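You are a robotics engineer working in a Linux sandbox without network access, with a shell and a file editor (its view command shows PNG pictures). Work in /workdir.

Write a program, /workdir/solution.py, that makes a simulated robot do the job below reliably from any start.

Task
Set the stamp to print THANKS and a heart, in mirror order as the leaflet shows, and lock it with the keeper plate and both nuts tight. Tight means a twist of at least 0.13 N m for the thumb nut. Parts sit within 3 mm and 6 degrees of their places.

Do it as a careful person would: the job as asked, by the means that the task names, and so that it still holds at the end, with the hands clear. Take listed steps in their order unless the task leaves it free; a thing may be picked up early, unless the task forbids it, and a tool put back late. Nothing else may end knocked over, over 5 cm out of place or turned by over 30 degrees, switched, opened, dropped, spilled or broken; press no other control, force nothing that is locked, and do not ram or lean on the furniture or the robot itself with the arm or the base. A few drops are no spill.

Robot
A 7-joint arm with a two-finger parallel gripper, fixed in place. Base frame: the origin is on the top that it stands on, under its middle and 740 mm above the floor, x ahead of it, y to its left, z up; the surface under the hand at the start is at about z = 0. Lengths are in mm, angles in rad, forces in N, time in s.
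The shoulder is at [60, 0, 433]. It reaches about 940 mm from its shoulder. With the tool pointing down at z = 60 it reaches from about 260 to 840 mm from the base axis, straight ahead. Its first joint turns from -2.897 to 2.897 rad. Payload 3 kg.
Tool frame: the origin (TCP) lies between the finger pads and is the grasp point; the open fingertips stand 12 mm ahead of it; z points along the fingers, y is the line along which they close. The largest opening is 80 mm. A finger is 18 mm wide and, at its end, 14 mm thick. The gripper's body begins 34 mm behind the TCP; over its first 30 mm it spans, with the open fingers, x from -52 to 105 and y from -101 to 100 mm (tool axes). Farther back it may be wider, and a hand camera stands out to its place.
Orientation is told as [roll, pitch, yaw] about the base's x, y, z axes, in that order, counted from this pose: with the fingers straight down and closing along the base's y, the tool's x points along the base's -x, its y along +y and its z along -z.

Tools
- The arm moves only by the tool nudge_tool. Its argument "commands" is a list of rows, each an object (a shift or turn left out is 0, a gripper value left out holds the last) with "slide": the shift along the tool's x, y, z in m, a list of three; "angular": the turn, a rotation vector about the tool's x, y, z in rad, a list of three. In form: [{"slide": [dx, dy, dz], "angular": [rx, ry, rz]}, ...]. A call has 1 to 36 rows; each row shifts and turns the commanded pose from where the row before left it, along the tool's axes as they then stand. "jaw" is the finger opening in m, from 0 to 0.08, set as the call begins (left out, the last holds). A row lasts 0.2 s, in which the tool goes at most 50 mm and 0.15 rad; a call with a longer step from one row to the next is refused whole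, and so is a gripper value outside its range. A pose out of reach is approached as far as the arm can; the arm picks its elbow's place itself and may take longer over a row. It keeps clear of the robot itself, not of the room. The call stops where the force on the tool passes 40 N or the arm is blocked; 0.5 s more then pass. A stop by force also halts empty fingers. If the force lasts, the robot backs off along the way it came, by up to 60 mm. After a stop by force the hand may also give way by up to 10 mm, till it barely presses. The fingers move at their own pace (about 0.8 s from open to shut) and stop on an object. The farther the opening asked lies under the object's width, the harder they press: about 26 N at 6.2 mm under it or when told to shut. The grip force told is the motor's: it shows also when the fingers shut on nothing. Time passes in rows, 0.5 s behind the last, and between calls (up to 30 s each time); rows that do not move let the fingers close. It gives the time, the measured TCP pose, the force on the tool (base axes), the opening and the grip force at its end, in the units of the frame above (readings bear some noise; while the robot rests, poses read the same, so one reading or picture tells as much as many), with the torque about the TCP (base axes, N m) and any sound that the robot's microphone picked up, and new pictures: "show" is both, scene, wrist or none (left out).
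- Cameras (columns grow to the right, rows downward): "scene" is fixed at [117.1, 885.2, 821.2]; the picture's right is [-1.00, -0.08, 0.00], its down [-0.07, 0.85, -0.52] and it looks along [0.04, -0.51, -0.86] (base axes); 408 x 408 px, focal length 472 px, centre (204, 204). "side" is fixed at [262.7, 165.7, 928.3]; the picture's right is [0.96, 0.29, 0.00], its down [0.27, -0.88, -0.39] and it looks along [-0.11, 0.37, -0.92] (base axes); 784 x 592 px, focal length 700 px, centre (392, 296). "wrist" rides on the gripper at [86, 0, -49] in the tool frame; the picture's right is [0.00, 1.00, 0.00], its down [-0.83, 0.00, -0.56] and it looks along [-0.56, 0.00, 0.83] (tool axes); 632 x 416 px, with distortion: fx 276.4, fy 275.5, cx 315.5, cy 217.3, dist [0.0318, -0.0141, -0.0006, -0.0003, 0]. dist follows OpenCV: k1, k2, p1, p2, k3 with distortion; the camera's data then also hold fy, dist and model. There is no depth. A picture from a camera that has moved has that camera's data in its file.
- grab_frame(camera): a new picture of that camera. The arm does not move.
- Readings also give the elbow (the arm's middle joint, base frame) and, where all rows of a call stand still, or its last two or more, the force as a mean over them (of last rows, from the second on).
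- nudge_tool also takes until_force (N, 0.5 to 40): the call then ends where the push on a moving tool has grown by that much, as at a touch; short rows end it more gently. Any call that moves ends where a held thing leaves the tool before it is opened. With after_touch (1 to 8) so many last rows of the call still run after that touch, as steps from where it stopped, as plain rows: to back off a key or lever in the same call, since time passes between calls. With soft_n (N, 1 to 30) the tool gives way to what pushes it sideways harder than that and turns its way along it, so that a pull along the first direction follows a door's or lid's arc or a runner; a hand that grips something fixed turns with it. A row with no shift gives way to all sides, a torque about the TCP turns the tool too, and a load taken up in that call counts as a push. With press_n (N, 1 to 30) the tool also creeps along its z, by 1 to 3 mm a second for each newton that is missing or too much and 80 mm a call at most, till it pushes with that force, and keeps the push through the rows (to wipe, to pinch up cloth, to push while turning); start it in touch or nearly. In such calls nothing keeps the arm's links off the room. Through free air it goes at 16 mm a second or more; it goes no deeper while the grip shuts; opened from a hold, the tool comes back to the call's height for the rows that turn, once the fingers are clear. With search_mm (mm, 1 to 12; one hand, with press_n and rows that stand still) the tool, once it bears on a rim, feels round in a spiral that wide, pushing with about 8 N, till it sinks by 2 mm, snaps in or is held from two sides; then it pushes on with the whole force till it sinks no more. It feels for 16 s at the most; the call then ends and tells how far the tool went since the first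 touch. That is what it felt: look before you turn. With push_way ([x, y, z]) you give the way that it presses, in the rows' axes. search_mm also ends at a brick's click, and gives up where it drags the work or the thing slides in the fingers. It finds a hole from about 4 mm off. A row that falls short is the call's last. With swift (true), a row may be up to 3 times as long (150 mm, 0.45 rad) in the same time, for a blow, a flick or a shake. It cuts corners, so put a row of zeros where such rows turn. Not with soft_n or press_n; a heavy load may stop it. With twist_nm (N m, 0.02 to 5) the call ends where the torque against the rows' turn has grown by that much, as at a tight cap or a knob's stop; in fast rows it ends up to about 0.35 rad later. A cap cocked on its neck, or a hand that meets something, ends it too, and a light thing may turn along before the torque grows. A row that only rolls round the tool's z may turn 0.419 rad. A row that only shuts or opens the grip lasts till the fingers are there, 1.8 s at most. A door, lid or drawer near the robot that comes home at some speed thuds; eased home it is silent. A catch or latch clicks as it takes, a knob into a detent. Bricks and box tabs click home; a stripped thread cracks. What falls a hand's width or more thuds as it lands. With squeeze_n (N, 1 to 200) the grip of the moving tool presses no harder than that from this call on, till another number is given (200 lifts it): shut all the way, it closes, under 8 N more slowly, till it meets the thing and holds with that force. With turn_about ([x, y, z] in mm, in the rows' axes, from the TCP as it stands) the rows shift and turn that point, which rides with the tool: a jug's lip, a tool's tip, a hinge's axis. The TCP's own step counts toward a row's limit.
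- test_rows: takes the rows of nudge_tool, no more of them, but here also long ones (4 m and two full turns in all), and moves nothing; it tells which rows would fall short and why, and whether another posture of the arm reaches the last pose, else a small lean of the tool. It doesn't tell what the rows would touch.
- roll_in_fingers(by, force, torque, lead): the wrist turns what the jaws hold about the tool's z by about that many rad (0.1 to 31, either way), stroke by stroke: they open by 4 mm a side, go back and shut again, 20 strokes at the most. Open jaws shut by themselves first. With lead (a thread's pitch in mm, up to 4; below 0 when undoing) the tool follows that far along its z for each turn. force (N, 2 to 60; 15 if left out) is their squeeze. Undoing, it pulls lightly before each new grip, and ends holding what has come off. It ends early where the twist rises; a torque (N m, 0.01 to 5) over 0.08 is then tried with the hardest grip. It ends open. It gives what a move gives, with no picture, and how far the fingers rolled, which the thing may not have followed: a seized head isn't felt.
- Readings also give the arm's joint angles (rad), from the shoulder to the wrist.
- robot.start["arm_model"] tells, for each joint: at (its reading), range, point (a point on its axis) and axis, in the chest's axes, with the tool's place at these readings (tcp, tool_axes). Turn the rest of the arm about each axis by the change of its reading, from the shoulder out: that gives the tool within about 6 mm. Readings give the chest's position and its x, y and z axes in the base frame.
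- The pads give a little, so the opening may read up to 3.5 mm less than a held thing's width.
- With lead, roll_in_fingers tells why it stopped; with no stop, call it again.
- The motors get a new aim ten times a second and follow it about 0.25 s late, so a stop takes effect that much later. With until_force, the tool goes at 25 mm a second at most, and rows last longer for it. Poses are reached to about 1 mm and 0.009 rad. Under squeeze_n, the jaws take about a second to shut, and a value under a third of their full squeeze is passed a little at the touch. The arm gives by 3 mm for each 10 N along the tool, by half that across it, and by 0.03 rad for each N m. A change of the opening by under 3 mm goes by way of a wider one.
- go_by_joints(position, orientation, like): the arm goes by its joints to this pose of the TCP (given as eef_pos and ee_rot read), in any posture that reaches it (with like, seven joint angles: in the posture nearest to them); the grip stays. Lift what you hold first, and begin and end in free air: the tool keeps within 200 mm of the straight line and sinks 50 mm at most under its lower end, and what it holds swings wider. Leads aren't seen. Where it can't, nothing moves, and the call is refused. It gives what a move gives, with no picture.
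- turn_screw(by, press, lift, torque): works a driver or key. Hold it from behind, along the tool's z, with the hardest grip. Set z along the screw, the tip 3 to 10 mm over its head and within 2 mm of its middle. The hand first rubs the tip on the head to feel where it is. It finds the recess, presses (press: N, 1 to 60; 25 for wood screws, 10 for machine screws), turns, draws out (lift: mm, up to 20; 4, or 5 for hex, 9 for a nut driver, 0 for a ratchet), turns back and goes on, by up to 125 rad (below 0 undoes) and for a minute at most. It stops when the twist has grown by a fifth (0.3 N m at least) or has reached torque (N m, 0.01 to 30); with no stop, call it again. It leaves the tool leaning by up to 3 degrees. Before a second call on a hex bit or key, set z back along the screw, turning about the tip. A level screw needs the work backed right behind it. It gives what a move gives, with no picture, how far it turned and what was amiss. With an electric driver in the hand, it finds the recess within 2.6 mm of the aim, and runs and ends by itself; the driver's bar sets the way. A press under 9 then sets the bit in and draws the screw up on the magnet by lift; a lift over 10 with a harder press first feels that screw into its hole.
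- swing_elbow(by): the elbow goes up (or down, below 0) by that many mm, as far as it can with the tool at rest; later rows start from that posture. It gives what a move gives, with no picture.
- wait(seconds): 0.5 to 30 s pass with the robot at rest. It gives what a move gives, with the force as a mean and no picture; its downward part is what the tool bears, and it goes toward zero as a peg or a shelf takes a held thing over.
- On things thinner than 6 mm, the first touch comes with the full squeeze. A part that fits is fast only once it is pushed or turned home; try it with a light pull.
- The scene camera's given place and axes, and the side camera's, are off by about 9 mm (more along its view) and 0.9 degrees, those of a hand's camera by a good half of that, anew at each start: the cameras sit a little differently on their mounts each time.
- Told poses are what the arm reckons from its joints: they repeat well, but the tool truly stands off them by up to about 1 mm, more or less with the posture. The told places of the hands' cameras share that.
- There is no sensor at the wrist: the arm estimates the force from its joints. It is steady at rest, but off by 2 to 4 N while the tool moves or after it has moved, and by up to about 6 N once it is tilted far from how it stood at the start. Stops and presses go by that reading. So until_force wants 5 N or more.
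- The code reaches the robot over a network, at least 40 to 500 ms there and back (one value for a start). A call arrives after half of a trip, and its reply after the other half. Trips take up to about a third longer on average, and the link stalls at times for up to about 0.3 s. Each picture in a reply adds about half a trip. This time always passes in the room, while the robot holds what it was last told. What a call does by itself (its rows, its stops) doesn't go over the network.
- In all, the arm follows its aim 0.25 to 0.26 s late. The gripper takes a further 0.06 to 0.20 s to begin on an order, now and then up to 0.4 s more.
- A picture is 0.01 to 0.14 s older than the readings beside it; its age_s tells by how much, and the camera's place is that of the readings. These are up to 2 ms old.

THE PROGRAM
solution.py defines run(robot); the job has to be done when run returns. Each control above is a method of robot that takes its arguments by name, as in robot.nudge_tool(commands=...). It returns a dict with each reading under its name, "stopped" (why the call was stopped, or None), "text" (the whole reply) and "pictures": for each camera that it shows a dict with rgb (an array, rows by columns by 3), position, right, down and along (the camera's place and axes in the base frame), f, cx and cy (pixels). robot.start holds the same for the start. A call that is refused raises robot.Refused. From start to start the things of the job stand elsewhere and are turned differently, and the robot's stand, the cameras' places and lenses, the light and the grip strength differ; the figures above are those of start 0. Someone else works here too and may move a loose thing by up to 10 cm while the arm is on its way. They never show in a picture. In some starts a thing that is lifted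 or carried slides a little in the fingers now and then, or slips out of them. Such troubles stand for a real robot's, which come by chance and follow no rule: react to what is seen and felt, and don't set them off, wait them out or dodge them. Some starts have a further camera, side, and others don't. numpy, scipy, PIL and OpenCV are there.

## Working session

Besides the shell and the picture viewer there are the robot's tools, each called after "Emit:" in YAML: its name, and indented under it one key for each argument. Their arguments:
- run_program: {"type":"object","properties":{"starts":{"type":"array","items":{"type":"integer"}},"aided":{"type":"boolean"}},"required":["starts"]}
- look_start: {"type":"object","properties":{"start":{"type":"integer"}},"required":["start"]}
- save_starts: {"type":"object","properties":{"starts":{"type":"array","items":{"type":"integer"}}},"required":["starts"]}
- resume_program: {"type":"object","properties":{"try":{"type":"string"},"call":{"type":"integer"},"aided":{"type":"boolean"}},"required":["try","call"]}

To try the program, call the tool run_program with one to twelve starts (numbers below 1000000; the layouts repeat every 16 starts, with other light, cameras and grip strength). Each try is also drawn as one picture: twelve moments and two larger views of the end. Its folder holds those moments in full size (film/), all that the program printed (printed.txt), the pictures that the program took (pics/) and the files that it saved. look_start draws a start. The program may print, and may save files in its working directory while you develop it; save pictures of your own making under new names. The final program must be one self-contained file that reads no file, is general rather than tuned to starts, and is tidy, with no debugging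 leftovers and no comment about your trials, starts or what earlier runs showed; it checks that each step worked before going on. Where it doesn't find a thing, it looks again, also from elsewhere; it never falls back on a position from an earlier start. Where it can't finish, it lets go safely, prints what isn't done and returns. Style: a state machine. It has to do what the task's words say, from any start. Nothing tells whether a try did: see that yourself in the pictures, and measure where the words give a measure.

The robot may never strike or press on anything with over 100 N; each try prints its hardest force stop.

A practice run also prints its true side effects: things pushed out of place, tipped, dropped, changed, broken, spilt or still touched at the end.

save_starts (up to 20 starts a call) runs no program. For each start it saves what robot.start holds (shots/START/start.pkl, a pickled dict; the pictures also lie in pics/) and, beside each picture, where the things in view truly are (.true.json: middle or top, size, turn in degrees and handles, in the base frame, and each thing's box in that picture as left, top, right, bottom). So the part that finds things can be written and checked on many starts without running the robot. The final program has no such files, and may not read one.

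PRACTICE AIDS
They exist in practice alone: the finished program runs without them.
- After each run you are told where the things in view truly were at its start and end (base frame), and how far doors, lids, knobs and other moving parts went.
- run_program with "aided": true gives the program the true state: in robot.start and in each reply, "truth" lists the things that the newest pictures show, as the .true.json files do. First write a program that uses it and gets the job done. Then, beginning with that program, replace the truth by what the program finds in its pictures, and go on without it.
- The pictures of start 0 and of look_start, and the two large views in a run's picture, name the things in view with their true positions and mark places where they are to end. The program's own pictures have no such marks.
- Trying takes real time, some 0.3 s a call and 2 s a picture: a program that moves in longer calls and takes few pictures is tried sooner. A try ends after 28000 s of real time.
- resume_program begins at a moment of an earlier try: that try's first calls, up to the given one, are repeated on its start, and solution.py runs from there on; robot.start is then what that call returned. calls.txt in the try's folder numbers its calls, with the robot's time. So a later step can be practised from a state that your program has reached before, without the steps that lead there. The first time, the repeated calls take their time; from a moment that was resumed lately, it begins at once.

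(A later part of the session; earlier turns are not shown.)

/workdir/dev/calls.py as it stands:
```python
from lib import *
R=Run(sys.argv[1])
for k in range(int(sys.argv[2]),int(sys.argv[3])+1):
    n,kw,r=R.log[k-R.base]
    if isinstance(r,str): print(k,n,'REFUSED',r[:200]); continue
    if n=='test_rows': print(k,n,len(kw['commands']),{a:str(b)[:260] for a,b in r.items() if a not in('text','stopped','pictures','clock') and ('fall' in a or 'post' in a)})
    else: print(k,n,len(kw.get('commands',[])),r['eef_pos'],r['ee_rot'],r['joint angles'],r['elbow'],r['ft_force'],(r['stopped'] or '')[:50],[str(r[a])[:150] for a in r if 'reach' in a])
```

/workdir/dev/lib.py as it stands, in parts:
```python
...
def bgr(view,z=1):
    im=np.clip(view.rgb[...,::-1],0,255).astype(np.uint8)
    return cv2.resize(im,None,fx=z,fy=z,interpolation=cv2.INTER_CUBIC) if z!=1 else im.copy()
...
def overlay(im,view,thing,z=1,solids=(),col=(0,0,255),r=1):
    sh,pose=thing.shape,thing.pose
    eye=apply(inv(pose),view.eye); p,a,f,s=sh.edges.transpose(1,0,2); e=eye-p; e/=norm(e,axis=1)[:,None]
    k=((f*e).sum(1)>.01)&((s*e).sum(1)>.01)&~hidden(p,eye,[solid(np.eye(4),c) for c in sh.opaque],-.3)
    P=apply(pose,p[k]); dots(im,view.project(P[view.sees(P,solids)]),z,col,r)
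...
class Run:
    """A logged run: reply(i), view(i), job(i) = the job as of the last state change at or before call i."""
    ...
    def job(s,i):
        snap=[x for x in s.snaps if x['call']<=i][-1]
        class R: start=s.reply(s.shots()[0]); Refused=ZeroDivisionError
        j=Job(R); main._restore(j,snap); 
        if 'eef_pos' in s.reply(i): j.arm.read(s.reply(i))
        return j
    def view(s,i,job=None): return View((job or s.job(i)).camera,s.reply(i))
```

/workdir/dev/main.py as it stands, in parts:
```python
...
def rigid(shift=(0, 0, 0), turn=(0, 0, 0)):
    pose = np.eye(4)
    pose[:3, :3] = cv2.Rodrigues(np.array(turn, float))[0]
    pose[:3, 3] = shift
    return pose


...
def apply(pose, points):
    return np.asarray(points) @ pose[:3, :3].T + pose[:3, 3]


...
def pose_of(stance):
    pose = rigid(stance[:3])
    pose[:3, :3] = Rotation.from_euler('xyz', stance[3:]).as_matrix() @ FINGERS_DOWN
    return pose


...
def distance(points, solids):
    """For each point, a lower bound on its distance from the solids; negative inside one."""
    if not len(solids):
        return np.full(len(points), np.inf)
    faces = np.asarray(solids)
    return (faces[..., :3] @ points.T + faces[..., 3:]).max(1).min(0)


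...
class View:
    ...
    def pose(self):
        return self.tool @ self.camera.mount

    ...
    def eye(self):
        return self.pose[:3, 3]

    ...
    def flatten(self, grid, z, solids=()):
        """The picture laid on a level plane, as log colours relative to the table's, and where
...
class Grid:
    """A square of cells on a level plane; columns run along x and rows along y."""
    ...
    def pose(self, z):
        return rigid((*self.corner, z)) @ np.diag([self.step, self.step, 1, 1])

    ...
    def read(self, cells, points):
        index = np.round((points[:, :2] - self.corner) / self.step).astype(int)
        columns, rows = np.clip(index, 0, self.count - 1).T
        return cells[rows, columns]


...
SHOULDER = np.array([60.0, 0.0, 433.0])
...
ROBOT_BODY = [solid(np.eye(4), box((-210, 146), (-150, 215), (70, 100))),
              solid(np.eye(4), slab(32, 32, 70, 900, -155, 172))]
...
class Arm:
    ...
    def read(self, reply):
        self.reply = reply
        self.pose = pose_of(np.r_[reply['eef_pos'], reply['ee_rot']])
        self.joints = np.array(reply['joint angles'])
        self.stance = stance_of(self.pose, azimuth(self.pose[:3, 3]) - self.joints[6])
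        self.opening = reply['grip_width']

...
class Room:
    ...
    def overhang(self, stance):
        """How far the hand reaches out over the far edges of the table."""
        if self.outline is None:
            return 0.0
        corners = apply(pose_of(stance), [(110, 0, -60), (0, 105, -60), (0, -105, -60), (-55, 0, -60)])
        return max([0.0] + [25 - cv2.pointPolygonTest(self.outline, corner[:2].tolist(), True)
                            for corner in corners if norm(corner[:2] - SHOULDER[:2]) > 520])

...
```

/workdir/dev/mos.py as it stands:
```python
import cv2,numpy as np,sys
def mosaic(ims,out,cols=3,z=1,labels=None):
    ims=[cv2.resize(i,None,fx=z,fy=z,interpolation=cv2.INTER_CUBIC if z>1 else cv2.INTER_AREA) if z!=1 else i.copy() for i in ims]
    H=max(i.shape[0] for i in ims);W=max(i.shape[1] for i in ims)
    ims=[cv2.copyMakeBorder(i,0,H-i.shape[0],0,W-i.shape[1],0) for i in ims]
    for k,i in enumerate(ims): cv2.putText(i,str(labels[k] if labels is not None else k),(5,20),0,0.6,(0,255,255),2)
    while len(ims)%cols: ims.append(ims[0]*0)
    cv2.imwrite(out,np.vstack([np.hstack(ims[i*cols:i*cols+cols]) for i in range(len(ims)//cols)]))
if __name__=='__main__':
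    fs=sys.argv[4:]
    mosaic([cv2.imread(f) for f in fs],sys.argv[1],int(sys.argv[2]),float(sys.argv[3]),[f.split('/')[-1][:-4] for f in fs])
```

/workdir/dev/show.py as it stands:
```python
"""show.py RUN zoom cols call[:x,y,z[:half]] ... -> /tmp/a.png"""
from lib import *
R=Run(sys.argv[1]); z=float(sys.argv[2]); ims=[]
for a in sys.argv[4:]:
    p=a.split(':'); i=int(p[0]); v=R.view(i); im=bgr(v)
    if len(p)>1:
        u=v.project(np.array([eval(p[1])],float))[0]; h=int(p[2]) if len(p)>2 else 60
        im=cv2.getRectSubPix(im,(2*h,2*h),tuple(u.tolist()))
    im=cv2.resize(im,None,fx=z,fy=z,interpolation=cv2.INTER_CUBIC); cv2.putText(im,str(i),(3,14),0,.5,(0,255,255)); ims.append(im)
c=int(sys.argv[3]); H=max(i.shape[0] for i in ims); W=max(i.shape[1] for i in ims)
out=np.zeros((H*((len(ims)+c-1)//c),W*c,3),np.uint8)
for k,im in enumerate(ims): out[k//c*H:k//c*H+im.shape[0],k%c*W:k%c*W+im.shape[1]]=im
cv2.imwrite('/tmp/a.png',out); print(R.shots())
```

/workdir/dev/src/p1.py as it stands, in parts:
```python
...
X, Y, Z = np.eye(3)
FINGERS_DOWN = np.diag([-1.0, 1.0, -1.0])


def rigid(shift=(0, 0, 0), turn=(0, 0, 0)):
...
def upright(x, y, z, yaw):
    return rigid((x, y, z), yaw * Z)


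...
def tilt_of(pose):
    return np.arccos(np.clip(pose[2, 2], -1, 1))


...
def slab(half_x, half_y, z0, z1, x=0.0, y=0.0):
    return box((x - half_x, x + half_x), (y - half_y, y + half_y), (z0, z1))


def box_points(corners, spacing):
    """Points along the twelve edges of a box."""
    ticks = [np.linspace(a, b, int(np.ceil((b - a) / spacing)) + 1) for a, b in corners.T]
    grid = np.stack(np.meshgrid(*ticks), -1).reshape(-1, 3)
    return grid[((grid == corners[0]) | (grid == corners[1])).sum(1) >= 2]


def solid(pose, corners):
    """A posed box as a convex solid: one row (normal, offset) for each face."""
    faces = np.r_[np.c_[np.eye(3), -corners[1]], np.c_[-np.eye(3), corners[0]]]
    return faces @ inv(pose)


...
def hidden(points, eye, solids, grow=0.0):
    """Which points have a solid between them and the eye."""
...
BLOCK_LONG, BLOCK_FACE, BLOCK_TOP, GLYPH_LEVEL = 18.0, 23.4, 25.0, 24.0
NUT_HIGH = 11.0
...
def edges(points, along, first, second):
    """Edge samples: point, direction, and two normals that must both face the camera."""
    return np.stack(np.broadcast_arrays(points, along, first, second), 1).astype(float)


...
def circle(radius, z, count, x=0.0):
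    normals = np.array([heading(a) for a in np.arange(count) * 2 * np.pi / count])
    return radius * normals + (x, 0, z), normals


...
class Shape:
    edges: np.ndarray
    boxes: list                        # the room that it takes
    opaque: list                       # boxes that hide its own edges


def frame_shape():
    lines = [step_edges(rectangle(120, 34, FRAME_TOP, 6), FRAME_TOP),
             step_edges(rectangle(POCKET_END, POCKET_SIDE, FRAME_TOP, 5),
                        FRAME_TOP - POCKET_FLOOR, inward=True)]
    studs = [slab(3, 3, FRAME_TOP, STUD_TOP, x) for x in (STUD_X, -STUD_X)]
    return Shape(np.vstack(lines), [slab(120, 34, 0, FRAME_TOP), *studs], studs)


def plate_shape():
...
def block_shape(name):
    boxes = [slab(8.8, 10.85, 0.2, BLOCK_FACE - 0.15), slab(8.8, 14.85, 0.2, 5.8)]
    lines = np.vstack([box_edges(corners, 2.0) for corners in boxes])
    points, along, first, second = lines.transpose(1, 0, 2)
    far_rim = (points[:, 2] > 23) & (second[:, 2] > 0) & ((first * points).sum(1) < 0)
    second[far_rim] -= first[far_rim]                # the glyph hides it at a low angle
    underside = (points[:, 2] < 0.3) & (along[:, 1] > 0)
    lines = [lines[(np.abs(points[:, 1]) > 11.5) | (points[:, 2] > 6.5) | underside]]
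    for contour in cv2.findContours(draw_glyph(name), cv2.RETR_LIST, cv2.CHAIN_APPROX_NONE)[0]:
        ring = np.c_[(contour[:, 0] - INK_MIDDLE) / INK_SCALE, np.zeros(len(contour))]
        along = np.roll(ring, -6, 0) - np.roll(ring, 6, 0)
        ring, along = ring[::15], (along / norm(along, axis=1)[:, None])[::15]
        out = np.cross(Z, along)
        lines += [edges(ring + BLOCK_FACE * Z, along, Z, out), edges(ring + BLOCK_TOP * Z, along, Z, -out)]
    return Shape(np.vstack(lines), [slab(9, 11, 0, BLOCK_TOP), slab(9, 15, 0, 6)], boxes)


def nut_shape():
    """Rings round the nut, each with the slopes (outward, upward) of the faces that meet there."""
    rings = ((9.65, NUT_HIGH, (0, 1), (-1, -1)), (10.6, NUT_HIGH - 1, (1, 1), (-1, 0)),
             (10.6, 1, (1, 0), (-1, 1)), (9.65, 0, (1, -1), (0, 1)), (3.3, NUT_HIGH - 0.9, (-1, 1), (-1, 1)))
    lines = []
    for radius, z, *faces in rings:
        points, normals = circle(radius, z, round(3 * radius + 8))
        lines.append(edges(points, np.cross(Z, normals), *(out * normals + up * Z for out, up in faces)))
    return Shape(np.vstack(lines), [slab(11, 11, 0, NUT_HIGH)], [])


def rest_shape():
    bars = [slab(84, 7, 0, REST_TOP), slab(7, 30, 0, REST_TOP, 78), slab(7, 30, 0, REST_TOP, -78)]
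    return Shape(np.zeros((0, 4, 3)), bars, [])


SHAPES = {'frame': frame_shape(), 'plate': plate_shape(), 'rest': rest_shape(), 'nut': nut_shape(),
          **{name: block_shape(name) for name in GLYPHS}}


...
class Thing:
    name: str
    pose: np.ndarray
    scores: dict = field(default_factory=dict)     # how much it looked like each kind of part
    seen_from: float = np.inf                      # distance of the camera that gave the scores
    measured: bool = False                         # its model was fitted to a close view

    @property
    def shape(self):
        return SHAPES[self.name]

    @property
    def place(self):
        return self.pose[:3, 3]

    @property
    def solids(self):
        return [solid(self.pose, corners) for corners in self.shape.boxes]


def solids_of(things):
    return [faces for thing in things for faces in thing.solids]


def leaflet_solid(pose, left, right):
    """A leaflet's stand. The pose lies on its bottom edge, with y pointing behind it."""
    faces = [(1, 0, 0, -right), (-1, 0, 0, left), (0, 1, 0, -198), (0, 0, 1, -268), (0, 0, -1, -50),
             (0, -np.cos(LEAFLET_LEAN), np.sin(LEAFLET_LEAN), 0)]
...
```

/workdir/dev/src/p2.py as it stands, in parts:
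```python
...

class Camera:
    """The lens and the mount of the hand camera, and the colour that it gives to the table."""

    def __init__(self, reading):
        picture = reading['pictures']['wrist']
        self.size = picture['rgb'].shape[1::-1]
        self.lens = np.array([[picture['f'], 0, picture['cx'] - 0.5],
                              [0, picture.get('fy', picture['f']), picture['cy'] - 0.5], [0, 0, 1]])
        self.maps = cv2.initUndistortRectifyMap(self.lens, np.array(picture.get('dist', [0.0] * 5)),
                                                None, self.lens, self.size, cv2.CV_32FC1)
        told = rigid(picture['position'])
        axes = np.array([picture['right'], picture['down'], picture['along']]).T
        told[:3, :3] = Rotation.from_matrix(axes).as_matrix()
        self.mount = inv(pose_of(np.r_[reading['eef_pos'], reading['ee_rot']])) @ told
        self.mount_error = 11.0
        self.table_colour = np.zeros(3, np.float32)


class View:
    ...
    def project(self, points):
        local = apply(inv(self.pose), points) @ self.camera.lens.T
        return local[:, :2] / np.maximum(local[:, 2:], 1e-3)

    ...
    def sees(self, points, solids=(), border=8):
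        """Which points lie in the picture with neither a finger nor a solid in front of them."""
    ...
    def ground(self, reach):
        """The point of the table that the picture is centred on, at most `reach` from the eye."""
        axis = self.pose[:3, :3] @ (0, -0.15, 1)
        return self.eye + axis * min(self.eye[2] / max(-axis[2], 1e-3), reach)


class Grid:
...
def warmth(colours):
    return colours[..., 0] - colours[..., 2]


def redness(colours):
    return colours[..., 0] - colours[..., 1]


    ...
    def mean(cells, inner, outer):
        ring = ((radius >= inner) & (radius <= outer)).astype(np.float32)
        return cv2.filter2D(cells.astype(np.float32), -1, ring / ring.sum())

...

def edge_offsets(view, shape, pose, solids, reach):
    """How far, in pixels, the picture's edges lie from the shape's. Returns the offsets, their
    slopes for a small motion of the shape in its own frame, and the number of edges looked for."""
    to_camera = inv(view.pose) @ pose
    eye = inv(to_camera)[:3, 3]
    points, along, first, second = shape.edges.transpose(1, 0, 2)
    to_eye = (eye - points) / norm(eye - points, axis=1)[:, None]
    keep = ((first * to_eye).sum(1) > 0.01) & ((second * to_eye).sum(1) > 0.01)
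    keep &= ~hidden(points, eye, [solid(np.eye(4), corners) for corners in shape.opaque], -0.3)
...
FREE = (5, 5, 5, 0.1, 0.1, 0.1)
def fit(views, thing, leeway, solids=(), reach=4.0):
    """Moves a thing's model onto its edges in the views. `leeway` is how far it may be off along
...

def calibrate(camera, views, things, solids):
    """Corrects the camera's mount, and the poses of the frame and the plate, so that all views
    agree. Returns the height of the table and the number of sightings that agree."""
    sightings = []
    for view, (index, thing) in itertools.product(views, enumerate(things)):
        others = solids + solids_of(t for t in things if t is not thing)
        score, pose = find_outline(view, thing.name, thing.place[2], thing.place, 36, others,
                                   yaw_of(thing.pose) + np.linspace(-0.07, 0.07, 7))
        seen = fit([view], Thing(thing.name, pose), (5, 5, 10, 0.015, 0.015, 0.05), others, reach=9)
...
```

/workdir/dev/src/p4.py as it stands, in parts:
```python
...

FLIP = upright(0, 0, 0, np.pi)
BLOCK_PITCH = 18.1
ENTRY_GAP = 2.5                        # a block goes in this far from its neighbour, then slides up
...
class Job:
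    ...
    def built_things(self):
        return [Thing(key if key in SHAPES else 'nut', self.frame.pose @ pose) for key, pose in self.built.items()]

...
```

```bash
cd /workdir/dev; grep "leaflets" ../runs/018_start*/dbg.txt | sed 's/.*runs.//; s/array//g' | cut -c1-150; python3 show.py 018_start7 1 3 6 7 99 >/dev/null; cat lay.py | head -30; python3 - <<'EOF'
import pickle
s=pickle.load(open('/workdir/shots/7/start.pkl','rb')); print(s['arm_model'])
EOF
```

```text
018_start0/dbg.txt:[13]    leaflets [([-208.,  447.,  113.,  730.])]
018_start1/dbg.txt:[15]    leaflets [([143., 438., 595., 457.]), ([-467.,  441.,  -47.,  434.])]
018_start2/dbg.txt:[15]    leaflets [([-82., 443., 182., 780.]), ([-485.,   46., -191.,  346.])]
018_start3/dbg.txt:[15]    leaflets [([-63., 471., 204., 817.]), ([-489.,   49., -193.,  346.])]
018_start4/dbg.txt:[15]    leaflets [([-154.,  428.,  137.,  775.]), ([-627.,  -25., -332.,  274.])]
018_start5/dbg.txt:[15]    leaflets [([-212.,  360.,  110.,  676.]), ([-591.,  -63., -302.,  242.])]
018_start6/dbg.txt:[15]    leaflets [([-193.,  460.,  106.,  774.]), ([-591.,    9., -295.,  308.])]
018_start7/dbg.txt:[15]    leaflets [([-123.,  452.,  209.,  737.]), ([-557.,  -24., -262.,  276.])]
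import json,pickle,numpy as np
LEAF={13:(436,521,2)}
for s in range(16):
    T={}
    for c in ['scene','wrist','side']:
        for t in json.load(open(f'shots/{s}/pics/000_{c}.true.json'))['things']: T[(t['name'],tuple(t['centre']))]=t
    L=[t for t in T.values() if t['name']=='leaflet']
    if L: l=(*L[0]['centre'][:2],L[0]['yaw'])
    elif s in LEAF: l=LEAF[s]
    else: print(s,'no leaflet'); continue
    a=np.radians(l[2]);R=np.array([[np.cos(a),np.sin(a)],[-np.sin(a),np.cos(a)]])
    f=lambda c:(R@(np.array(c[:2])-l[:2])+[0,96.5]).round().astype(int).tolist()
    print(s,l,'base',f([60,0]),' '.join(f"{t['name'].replace('letter ','').replace(' block','')[:5]}{f(t['centre'])}" for t in T.values() if t['name'] not in('leaflet','plate rest')))
{'at': [1.26693, -0.1583, 0.037, 2.49652, 0.00838, 0.80407, 1.29783], 'range': [[-2.86234, 2.86234], [-1.72788, 1.72788], [-2.86234, 2.86234], [0.10472, 3.03687], [-2.86234, 2.86234], [-0.57596, 3.12414], [-3.64774, 2.07694]], 'point': [[60.0, 0.0, 0.0], [60.0, 0.0, 0.0], [45.1, -47.5, 312.1], [66.5, 31.1, 325.1], [155.9, 352.5, 117.8], [155.9, 352.5, 117.8], [179.6, 437.2, 10.8]], 'axis': [[0.0, 0.0, 1.0], [-0.9542, 0.2992, 0.0], [-0.0472, -0.1504, 0.9875], [-0.9644, 0.2642, -0.0058], [0.1941, 0.693, -0.6943], [-0.9629, 0.2699, 0.0002], [-0.0004, -0.0006, -1.0]], 'slides': [False, False, False, False, False, False, False], 'tcp': [179.5, 437.1, -89.2], 'tool_axes': [[-1.0, 0.0003, 0.0004], [0.0003, 1.0, -0.0006], [-0.0004, -0.0006, -1.0]]}
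```

View /tmp/a.png

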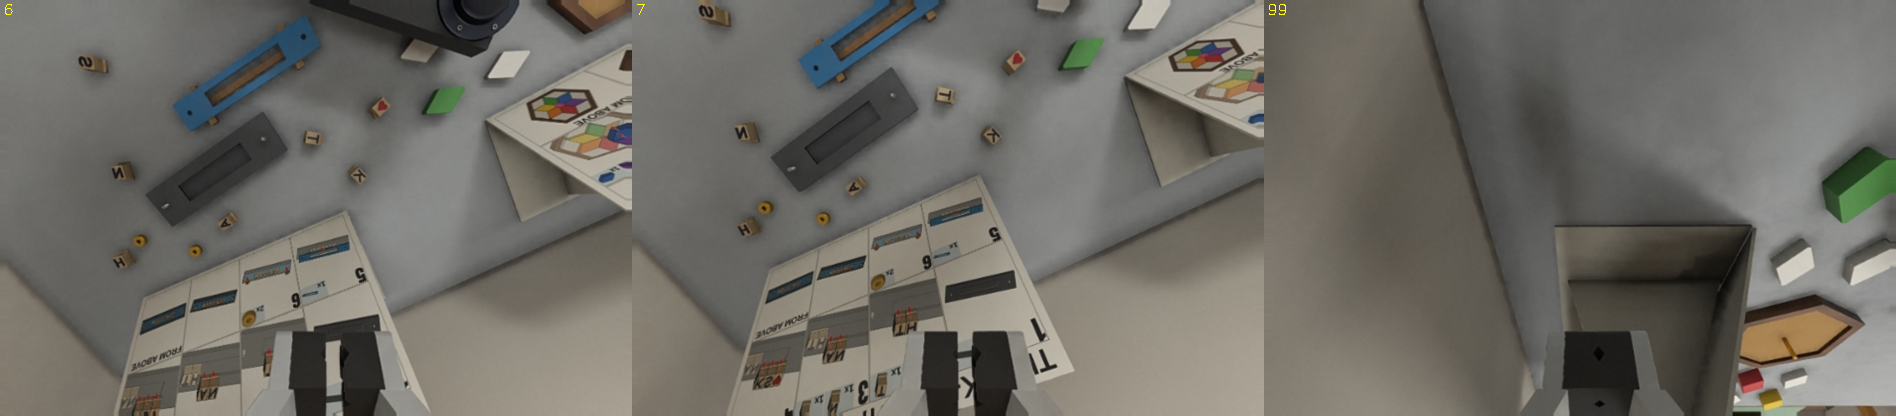

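```bash
cd /workdir/dev; cat > t15.py <<'EOF'
from lib import *
def fk(m,q):
    T=np.eye(4); P=[]
    for a,p,ax,qq in zip(m['at'],m['point'],m['axis'],q):
        p=np.array(p); P.append(apply(T,p)); T=T@rigid(p)@rigid(turn=np.array(ax)*(qq-a))@rigid(-p)
    return np.array(P)+(0,0,433.1), apply(T,m['tcp'])+(0,0,433.1)
for tag in sys.argv[1:]:
  for d in sorted(glob.glob(f'/workdir/runs/{tag}*')):
    L=pickle.load(open(d+'/log.pkl','rb')); m=L[0][2]['arm_model']; out=[]
    for k,(n,kw,r) in enumerate(L):
        if isinstance(r,str) or 'eef_pos' not in r: continue
        P,tcp=fk(m,r['joint angles']); pose=pose_of(np.r_[r['eef_pos'],r['ee_rot']]); axis=pose[:3,2]; neck=pose[:3,3]-207*axis
        inward=np.cross(axis,np.cross(SHOULDER-neck,axis)); inward/=norm(inward); w=(P[4]-neck)/88
        out.append((np.degrees(np.arctan2(np.cross(inward,w)@axis,inward@w)),r['joint angles'][5],r['joint angles'][3],norm(P[4]-SHOULDER),k))
    out=np.array(out); print(d[-10:],'swivel pct',np.percentile(out[:,0],[0,5,25,50,75,95,100]).round(),'q6 min',out[:,1].min(),'q4 max',out[:,2].max(),'dmin',out[:,3].min().round())
EOF
python3 t15.py 018; python3 - <<'EOF'
import pickle,sys
sys.path.insert(0,'/workdir/dev')
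L=pickle.load(open('/workdir/runs/018_start7/log.pkl','rb'))
for k in (2,7,9,11,13,15,17,26,35,37,48,55,59,61,63,65,67,69,71,73): r=L[k][2]; print(k,r['eef_pos'],r['ee_rot'][1:],r['joint angles'])
EOF
```

```text
018_start0 swivel pct [-37.   2.   4.   7.  14.  42.  56.] q6 min -0.501 q4 max 2.667 dmin 331.0
018_start1 swivel pct [-113. -112. -107.  -31.  -14.    2.    6.] q6 min -0.075 q4 max 2.951 dmin 241.0
018_start2 swivel pct [-62. -30. -16.  -2.   2.   9.  16.] q6 min -0.192 q4 max 2.594 dmin 354.0
018_start3 swivel pct [-62. -56. -37. -18.  -4.  12.  14.] q6 min -0.52 q4 max 2.669 dmin 331.0
018_start4 swivel pct [-118.  -56.  -40.  -37.  -15.   -8.    3.] q6 min -0.377 q4 max 2.588 dmin 356.0
018_start5 swivel pct [-125.  -79.  -52.  -32.  -20.    4.   11.] q6 min -0.047 q4 max 3.042 dmin 211.0
018_start6 swivel pct [-126.  -64.  -44.  -24.  -14.   -0.    5.] q6 min -0.195 q4 max 2.71 dmin 318.0
018_start7 swivel pct [-97. -71. -34. -28.  -3.   1.   8.] q6 min -0.017 q4 max 3.035 dmin 213.0
2 [206.8, 408.2, 400.3] [0.302, 1.224] [1.3, -0.127, -0.073, 2.255, -0.003, 1.316, 0.007]
7 [-76.0, 475.2, 400.6] [0.298, 1.85] [1.656, 0.047, 0.195, 2.047, -0.009, 1.346, 0.007]
9 [86.2, 459.7, 125.1] [0.002, -0.032] [1.655, 0.428, -0.105, 2.487, 0.194, 0.234, 1.401]
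11 [126.9, 482.7, 120.6] [0.398, 0.728] [1.141, 0.567, 0.223, 2.164, 0.154, 0.756, 0.494]
13 [108.7, 448.7, 124.9] [0.004, 2.262] [1.07, 0.442, 0.298, 2.492, -0.518, 0.262, -0.417]
15 [81.4, 428.8, 121.0] [0.398, -2.114] [1.265, 0.433, 0.143, 2.447, -2.087, 0.223, -0.726]
17 [-33.3, 364.1, 72.5] [0.001, -1.483] [1.414, 0.557, 0.173, 2.557, -1.206, 0.096, -2.033]
26 [142.7, 499.2, 68.5] [0.002, -2.299] [1.021, 0.695, 0.284, 2.238, -0.679, 0.288, -2.084]
35 [144.3, 502.6, 90.5] [0.028, -2.295] [0.998, 0.639, 0.311, 2.265, -0.693, 0.3, -2.072]
37 [239.4, 659.0, 71.6] [0.0, 2.182] [1.241, 0.967, 0.07, 1.564, -0.101, 0.614, -0.817]
48 [205.3, 449.8, 70.7] [-0.002, -2.58] [0.888, 0.642, 0.248, 2.344, -0.707, 0.223, -1.922]
55 [152.6, 473.2, 66.2] [-0.004, 1.749] [1.381, 0.63, 0.0, 2.356, 0.019, 0.152, -0.387]
59 [147.8, 457.9, 183.9] [0.152, 1.771] [1.454, 0.288, -0.059, 2.41, -0.077, 0.585, -0.309]
61 [147.4, 467.7, 128.0] [0.148, -2.986] [1.316, 0.442, 0.028, 2.431, -0.611, 0.264, -1.367]
63 [305.2, 345.3, 136.9] [0.148, -3.021] [0.997, 0.342, -0.124, 2.62, -0.707, 0.099, -1.681]
65 [123.3, 276.7, 183.8] [0.152, -2.957] [1.323, -0.082, -0.129, 3.035, -0.918, 0.175, -1.227]
67 [-57.1, 458.3, 183.2] [0.152, -2.892] [1.695, 0.279, 0.12, 2.463, -0.449, 0.436, -1.169]
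69 [304.1, 458.0, 183.7] [0.152, -2.871] [1.093, 0.349, -0.021, 2.384, -0.328, 0.319, -2.033]
71 [123.6, 639.0, 182.9] [0.152, -2.869] [1.429, 0.614, 0.061, 1.885, -0.311, 0.613, -1.682]
73 [-56.8, 281.6, 183.9] [0.154, -2.732] [1.723, -0.049, 0.185, 2.974, -0.614, 0.253, -1.045]
```

```bash
cd /workdir/dev; cat > t16.py <<'EOF'
from lib import *
from scipy.optimize import least_squares
data=[]
for d in sorted(glob.glob('/workdir/runs/018*')):
    L=pickle.load(open(d+'/log.pkl','rb')); m=L[0][2]['arm_model']; prev=L[0][2]
    for k,(n,kw,r) in enumerate(L[1:],1):
        if isinstance(r,str) or 'eef_pos' not in r: continue
        if n=='nudge_tool' and not r['stopped'] and not any('reach' in a for a in r) and np.abs(np.array(r['joint angles'])-prev['joint angles']).max()>0.3 and not(kw.get('jaw') is None and r['eef_pos'][2]<45 and k%5):
            data.append((m,np.array(prev['joint angles']),kw['commands'],np.array(r['joint angles']),d[-2:],k))
        prev=r
print(len(data))
def chain(m,q):
    T=np.eye(4); P=[];A=[]
    for a,p,ax,qq in zip(m['at'],m['point'],m['axis'],q):
        p=np.array(p); ax=np.array(ax); P.append(apply(T,p)); A.append(T[:3,:3]@ax); S=rigid(turn=ax*(qq-a)); S[:3,3]=p-S[:3,:3]@p; T=T@S
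    E=rigid(m['tcp']); E[:3,:3]=np.array(m['tool_axes']).T
    return np.array(P),np.array(A),T@E
def sim(m,q,cmds,w,k,sub=2):
    goal=chain(m,q)[2]; q=q.copy()
    for c in cmds:
        for _ in range(sub):
            goal=goal@rigid(np.array(c['slide'])*1000/sub,np.array(c.get('angular',(0,0,0)))/sub)
            P,A,E=chain(m,q); J=np.c_[np.cross(A,E[:3,3]-P)/1000,A].T
            e=np.r_[(goal-E)[:3,3]/1000,cv2.Rodrigues(goal[:3,:3]@E[:3,:3].T)[0].ravel()]
            Jp=(J*w).T@inv((J*w)@J.T+1e-5*np.eye(6)); z=-k*q*np.array([0,0,1,0,1,0,0])/sub
            q+=Jp@e+z-Jp@(J@z)
    return q
some=data[::3]
for w,k in ((np.ones(7),0),(np.ones(7),0.02),(np.ones(7),0.1)):
    E=np.array([sim(m,q,c,w,k)-q1 for m,q,c,q1,*_ in some]); print(k,np.percentile(np.abs(E[:,4]),[50,75,90,100]),np.percentile(np.abs(E[:,2]),[50,75,90,100]))
EOF
time python3 t16.py
```

```text
188
0 [0.01 0.01 0.02 0.18] [0.01 0.02 0.04 0.15]
0.02 [0.04 0.07 0.14 0.37] [0.03 0.06 0.09 0.36]
0.1 [0.17 0.28 0.41 0.94] [0.1  0.21 0.3  1.03]
real	0m1.503s
user	0m1.609s
sys	0m0.089s
```

```bash
cd /workdir/dev; cat > t17.py <<'EOF'
from lib import *
exec(open('t16.py').read().split('print(len(data))')[1].split('def sim')[0])
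def balls(m,q):
    P,A,E=chain(m,q); P=P+(0,0,433.1); W=P[4]; f=-A[4]; s=A[5]
    c=[P[6]-35*A[6],P[6]+50*A[6],W,W+75*s,W+100*f+75*s,W+190*f+50*s,W+280*f,P[3]+55*A[3],P[3]-55*A[3]]
    return np.array(c),np.array([48,48,55,55,45,48,60,65,65])
for tag in ('018_start7','018_start4','018_start0','018_start2','018_start5','018_start3','018_start6'):
    R=Run(tag); j=R.job(20); m=R.log[0][2]['arm_model']; out=[];o2=[]
    for k,(n,kw,r) in enumerate(R.log):
        if isinstance(r,str) or 'eef_pos' not in r: continue
        c,rad=balls(m,r['joint angles']); d=distance(c,j.room.solids)-rad; out.append((int(d.min()),int(d.argmin()),k))
        d=distance(c,ROBOT_BODY)-rad; o2.append((int(d.min()),int(d.argmin()),k))
    print(tag,sorted(out)[:4],sorted(o2)[:2])
EOF
python3 t17.py; python3 calls.py 018_start4 16 24 | cut -c1-250; ls ../runs/018_start7/film
```

```text
018_start7 [(32, 1, 99), (32, 1, 101), (33, 1, 100), (37, 1, 79)] [(-25, 7, 79), (-11, 3, 91)]
018_start4 [(28, 2, 19), (28, 2, 20), (30, 2, 21), (31, 1, 28)] [(-47, 7, 21), (-47, 7, 22)]
018_start0 [(35, 1, 155), (35, 1, 172), (35, 1, 236), (35, 1, 237)] [(-86, 7, 97), (-82, 7, 96)]
018_start2 [(24, 1, 100), (38, 1, 105), (38, 1, 108), (39, 1, 106)] [(-14, 7, 100), (2, 7, 105)]
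018_start5 [(77, 1, 31), (80, 1, 39), (83, 1, 35), (117, 1, 11)] [(0, 1, 41), (2, 5, 6)]
018_start3 [(18, 1, 115), (18, 1, 116), (19, 1, 117), (19, 1, 118)] [(-71, 7, 113), (-62, 7, 114)]
018_start6 [(30, 1, 120), (30, 1, 121), (30, 1, 122), (44, 1, 119)] [(-36, 7, 90), (-36, 7, 91)]
16 test_rows 12 {'would fall short': "row 9 (row 9: the arm would meet the robot's body; short by 5.0 mm and 0.07 rad; another posture of the arm reaches the last pose)"}
17 test_rows 11 {}
18 nudge_tool 33 [-325.0, 448.4, 70.3] [-0.006, 0.002, 0.787] [1.951, 0.815, 0.295, 1.948, -0.503, 0.456, 1.831] [-68.1, 255.1, 592.1] [0.1, -1.4, -1.0]  []
19 nudge_tool 4 [-325.2, 449.3, 46.2] [-0.002, 0.0, 0.736] [2.04, 0.86, 0.206, 1.923, -0.408, 0.401, 1.819] [-86.9, 253.1, 578.0] [1.2, -1.3, -0.8]  []
20 nudge_tool 2 [-325.1, 449.3, 46.3] [-0.002, 0.0, 0.736] [2.04, 0.86, 0.206, 1.923, -0.408, 0.401, 1.819] [-86.9, 253.1, 578.0] [1.1, -1.1, -0.7]  []
21 nudge_tool 2 [-325.6, 447.9, 46.3] [-0.002, 0.0, 0.736] [2.044, 0.859, 0.206, 1.925, -0.408, 0.4, 1.82] [-87.9, 252.2, 577.9] [-0.2, 1.3, 0.6]  []
22 nudge_tool 11 [-325.7, 447.5, 20.4] [-0.002, 0.0, 0.736] [2.098, 0.918, 0.152, 1.892, -0.349, 0.36, 1.782] [-102.0, 253.0, 560.0] [-0.1, -2.1, 1.2]  []
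23 nudge_tool 2 [-325.6, 449.5, 19.7] [-0.002, 0.0, 0.736] [2.096, 0.922, 0.154, 1.885, -0.349, 0.361, 1.78] [-102.1, 254.0, 558.9] [-0.1, -0.1, 0.3]  []
24 nudge_tool 2 [-325.1, 448.4, 20.7] [-0.002, 0.0, 0.736] [2.096, 0.918, 0.152, 1.892, -0.349, 0.36, 1.782] [-102.0, 254.0, 559.9] [1.2, -0.2, -0.2]  []
00_0s.png
01_28s.png
02_41s.png
03_64s.png
04_81s.png
05_94s.png
06_112s.png
07_126s.png
08_148s.png
09_178s.png
10_201s.png
11_229s.png
```

```bash
cd /workdir/dev; cat > t18.py <<'EOF'
from lib import *
ims=[]
for tag in ('018_start7','018_start4','018_start2','018_start1'):
    R=Run(tag); j=R.job(20); out=[]
    for k,(n,kw,r) in enumerate(R.log):
        if isinstance(r,str) or 'eef_pos' not in r or r['eef_pos'][2]>300: continue
        out.append((round(j.room.overhang(np.r_[r['eef_pos'],r['ee_rot']])),k))
    print(tag,sorted(out)[::-1][:3])
    g=Grid((100,450),650,2.8); im=np.zeros((g.count,g.count,3),np.uint8)
    for k in (6,4,2):
        v=R.view(k,j); c,seen=v.flatten(g,0); im[seen]=np.clip(np.exp(c[seen][:,::-1])*130,0,255)
    px=lambda P:((np.array(P)[:,:2]-g.corner)/g.step).round().astype(np.int32)
    cv2.polylines(im,[px(j.room.outline.reshape(-1,2))],True,(0,255,0))
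    for p,l,r in j.room.leaflets: cv2.polylines(im,[px(apply(p,[(l,0,0),(r,0,0),(r,198,0),(l,198,0)]))],True,(0,0,255))
    ims.append(im[::-1])
cv2.imwrite('/tmp/a.png',np.hstack(ims))
EOF
python3 t18.py
```

```text
018_start7 [(37, 101), (37, 100), (37, 99)]
018_start4 [(0, 326), (0, 325), (0, 324)]
018_start2 [(0, 150), (0, 149), (0, 148)]
018_start1 [(157, 0), (0, 34), (0, 33)]
```

View /tmp/a.png

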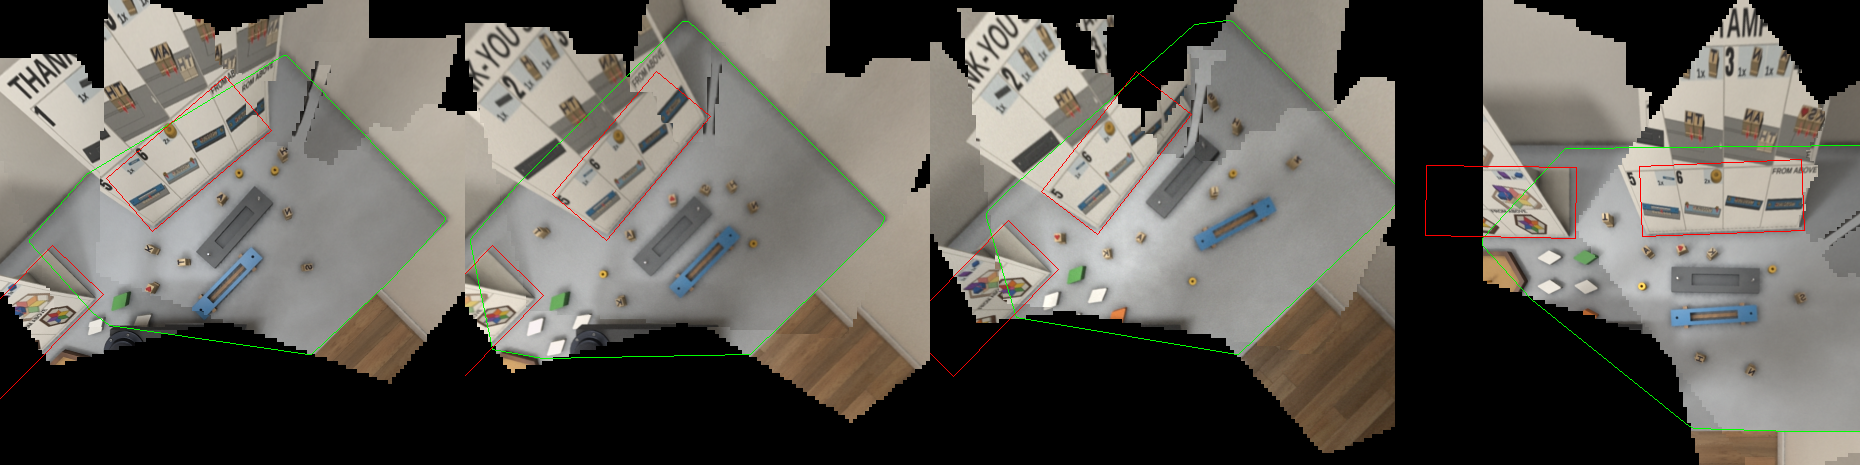

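```bash
cd /workdir; python3 - <<'EOF'
p='/workdir/dev/src/p1.py'; s=open(p).read()
s=s.replace("""    opaque: list                       # boxes that hide its own edges
""","""    opaque: list                       # boxes that hide its own edges
    hulls: tuple = ()                  # the corners of the convex pieces that make its silhouette
""")
s=s.replace("""    return Shape(np.vstack(lines), [slab(9, 11, 0, BLOCK_TOP), slab(9, 15, 0, 6)], boxes)""",
"""    return Shape(np.vstack(lines), [slab(9, 11, 0, BLOCK_TOP), slab(9, 15, 0, 6)], boxes,
                 [box_points(corners, 99) for corners in boxes])""")
s=s.replace("""    return Shape(np.vstack(lines), [slab(11, 11, 0, NUT_HIGH)], [])""",
"""    return Shape(np.vstack(lines), [slab(11, 11, 0, NUT_HIGH)], [],
                 [np.vstack([circle(10.4, z, 16)[0] for z in (0.3, NUT_HIGH - 0.3)])])""")
s=s.replace("""SHAPES = {'frame': frame_shape(), 'plate': plate_shape(), 'rest': rest_shape(), 'nut': nut_shape(),
""","""SHAPES = {'frame': frame_shape(), 'plate': plate_shape(), 'rest': rest_shape(), 'nut': nut_shape(),
          'lump': Shape(np.zeros((0, 4, 3)), [slab(17, 17, 0, 30)], []),
""")
s=s.replace("""    @property
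    def solids(self):
        return [solid(self.pose, corners) for corners in self.shape.boxes]
""","""    @property
    def middle(self):
        return apply(self.pose, self.shape.boxes[0].mean(0))

    @property
    def solids(self):
        return [solid(self.pose, corners) for corners in self.shape.boxes]
""")
s=s.replace("""def solids_of(things):
    return [faces for thing in things for faces in thing.solids]
""","""def solids_of(things):
    return [faces for thing in things for faces in thing.solids]


def grown(solids, by):
    return [faces - (0, 0, 0, by) for faces in solids]
""")
open(p,'w').write(s)
p='/workdir/dev/src/p2.py'; s=open(p).read()
s=s.replace('''def edge_offsets(view''','''def find_lumps(view, grid, z, solids):
    """Wooden or brass things of about a part's size that lie on the level z in any way."""
    colours, seen = view.flatten(grid, z, solids)
    warm = cv2.morphologyEx((warmth(colours) > WARM).astype(np.uint8), cv2.MORPH_CLOSE, np.ones((5, 5)))
    warm = cv2.morphologyEx(warm * seen, cv2.MORPH_OPEN, np.ones((6, 6)))
    found = []
    for (*_, width, height, area), (column, row) in list(zip(*cv2.connectedComponentsWithStats(warm)[2:]))[1:]:
        if area > 110 and max(width, height) < 90:
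            place = view.eye + (np.r_[grid.place(row, column), z] - view.eye) * (1 - 12 / (view.eye[2] - z))
            found.append(Thing('lump', upright(*place[:2], z, 0), seen_from=norm(view.eye - place)))
    return found


def edge_offsets(view''',1)
s=s.replace('''def redness(colours):''','''def redness(colours):''')
s=s.replace('''class Camera:
    """The lens''','''WARM = 0.25                            # wood and brass are warmer than the table by more than this


class Camera:
    """The lens''')
s=s.replace('''def calibrate(camera''','''class Silhouette:
    """The warm patch that a view shows near a point, on a small screen with 1 mm cells. A cell
    counts +1 in the patch, -1 outside it, and 0 where other things could be the cause."""

    HALF = 48

    def __init__(self, view, point, wooden, others):
        self.eye, self.turn = view.eye, view.pose[:3, :3]
        local = (point - self.eye) @ self.turn
        self.depth, self.corner = local[2], local[:2] - self.HALF
        cells = Grid(local, self.HALF, 1).points(self.depth)
        points, size = cells @ self.turn.T + self.eye, (2 * self.HALF + 1,) * 2
        rgb = cv2.remap(view.rgb, view.project(points).reshape(*size, 2).astype(np.float32), None, cv2.INTER_LINEAR)
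        warm = warmth(np.log(rgb + 6) - view.camera.table_colour) > WARM
        beyond = self.eye + 2 * (points - self.eye)
        telling = view.sees(points, others, 2) & ~(warm.ravel() & hidden(beyond, self.eye, wooden, 2.5))
        telling = telling.reshape(size)
        patches = cv2.morphologyEx((warm & telling).astype(np.uint8), cv2.MORPH_OPEN, np.ones((2, 2)))
        patch = np.zeros(size, np.uint8)
        for outline in cv2.findContours(patches, cv2.RETR_EXTERNAL, cv2.CHAIN_APPROX_NONE)[0]:
            if cv2.pointPolygonTest(outline, (self.HALF,) * 2, True) > -14:
                cv2.drawContours(patch, [outline], 0, 1, -1)
        dark = rgb.mean(2) < 0.55 * np.median(rgb.mean(2)[patch > 0]) if patch.any() else False
        ink = dark & (cv2.morphologyEx(patch, cv2.MORPH_CLOSE, np.ones((7, 7))) > 0)
        self.gain = np.where((patch > 0) | ink, 1, -1 * telling).astype(np.float32)
        self.area = (self.gain > 0).sum()
        self.ray = (points[self.gain.ravel() > 0].mean(0) if self.area else point) - self.eye

    def match(self, hulls):
        cover = np.zeros(self.gain.shape, np.float32)
        for corners in hulls:
            local = (corners - self.eye) @ self.turn
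            cells = (local[:, :2] * self.depth / local[:, 2:] - self.corner) * 16
            cv2.fillConvexPoly(cover, cv2.convexHull(cells.astype(np.int32)), 1, cv2.LINE_8, 4)
        return np.vdot(cover, self.gain)


def find_pose(views, name, point, wooden, others):
    """The pose of a block or nut that lies near a point in any way: first by its silhouettes in
    the views, then by its edges. `wooden` and `others` are the solids of the known things."""
    shape = SHAPES[name]
    for _ in range(3):
        screens = [Silhouette(view, point, wooden, others) for view in views]
        across = [(np.eye(3) - np.outer(s.ray, s.ray) / (s.ray @ s.ray)) * (s.area > 40) for s in screens]
        point = np.linalg.solve(sum(across) + 0.01 * np.eye(3),
                                sum(a @ s.eye for a, s in zip(across, screens)) + 0.01 * point)
    centred = rigid(-shape.boxes[0].mean(0))
    area = max(sum(screen.area for screen in screens), 300)

    def match(pose):
        hulls = [apply(pose @ centred, corners) for corners in shape.hulls]
        return sum(screen.match(hulls) for screen in screens) / area

    def climb(pose):
        score = match(pose)
        for size in (3, 3, 1.5, 1.5, 0.7):
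            for step in size * np.vstack([np.eye(6), -np.eye(6)]):
                trial = pose @ rigid(step[:3], step[3:] / 14)
                score, pose = max((score, pose), (match(trial), trial), key=lambda pair: pair[0])
        return score, pose

    starts = [rigid(point, turn) for turn in Rotation.random(1200, random_state=0).as_rotvec()]
    peaks = sorted(map(climb, sorted(starts, key=match)[-60:]), key=lambda peak: -peak[0])
    fits = [fit(views, Thing(name, pose @ centred @ flip), FREE, wooden + others)
            for _, pose in peaks[:12] for flip in (np.eye(4), FLIP)]
    best = max(fits, key=lambda seen: seen.support + 2 * match(seen.pose @ inv(centred)))
    return best, match(best.pose @ inv(centred))


def calibrate(camera''',1)
open(p,'w').write(s)
p='/workdir/dev/src/p4.py'; s=open(p).read()
s=s.replace("FLIP = upright(0, 0, 0, np.pi)\n","")
open(p,'w').write(s)
p='/workdir/dev/src/p1.py'; s=open(p).read()
s=s.replace("FINGERS_DOWN = np.diag([-1.0, 1.0, -1.0])\n","FINGERS_DOWN = np.diag([-1.0, 1.0, -1.0])\nFLIP = np.diag([-1.0, -1.0, 1.0, 1.0])                # half a turn about z\n")
open(p,'w').write(s)
EOF
cd dev; cat > t19.py <<'EOF'
from lib import *
rows=[]
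for tag,ks,name,P in (('018_start7',(59,61,63),'H',(180,404,12)),('018_start5',(29,41,45),'T',(10,225,12)),('018_start7',(61,63,69),'N',(250,501,12)),('018_start7',(59,61,71),'nut',(216,619,8))):
    R=Run(tag); j=R.job(ks[0]); V=[R.view(k,j) for k in ks]; P=np.array(P,float)
    known=[t for t in j.loose if norm(t.place-P)>25]
    wooden=solids_of([j.rest,*known,*j.built_things()]); others=solids_of([j.frame,j.plate])+j.room.screens
    for v in V: print([t.place[:2].round().tolist() for t in find_lumps(v,Grid(v.ground(600),min(v.eye[2],420),1),0,j.room.screens+grown(wooden,4))],end=' ')
    t=time.time(); f,m=find_pose(V,name,P,wooden,others); th=Thing(name,f.pose)
    print('\n',name,round(time.time()-t,1),'s',round(f.support,2),round(m,2),th.middle,np.degrees(tilt_of(f.pose)).round(1),min(apply(f.pose,h)[:,2].min() for h in th.shape.hulls).round(1))
    ims=[]
    for v in V:
        im=bgr(v,3); overlay(im,v,th,3); u=v.project(th.middle[None])[0]*3; ims.append(cv2.getRectSubPix(im,(240,240),tuple(u.tolist())))
        g=Silhouette(v,th.middle,wooden,others).gain; ims.append(cv2.resize(np.dstack([(g*120+128).astype(np.uint8)]*3),(240,240),interpolation=0))
    rows.append(np.hstack(ims))
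cv2.imwrite('/tmp/a.png',np.vstack(rows))
EOF
python3 t19.py
```

```text
[[177.0, 410.0]] [[173.0, 406.0]] [[416.0, 202.0], [172.0, 411.0]] 
 H 1.7 s 0.9 0.86 [174.19 408.4   13.65] 178.7 2.7
[[3.0, 220.0]] [[8.0, 220.0]] [[21.0, 223.0]] 
 T 1.9 s 0.96 0.81 [  7.48 220.79  12.95] 102.5 -0.1
[[173.0, 406.0], [247.0, 501.0]] [[416.0, 202.0], [172.0, 411.0], [255.0, 498.0]] [[178.0, 409.0], [256.0, 500.0]] 
 N 1.8 s 0.6 0.59 [251.77 501.01   9.71] 62.0 -10.9
[[177.0, 410.0], [217.0, 615.0]] [[173.0, 406.0], [217.0, 616.0]] [[216.0, 621.0]] 
 nut 0.9 s 0.74 0.88 [216.47 617.95   7.62] 4.9 1.6
```

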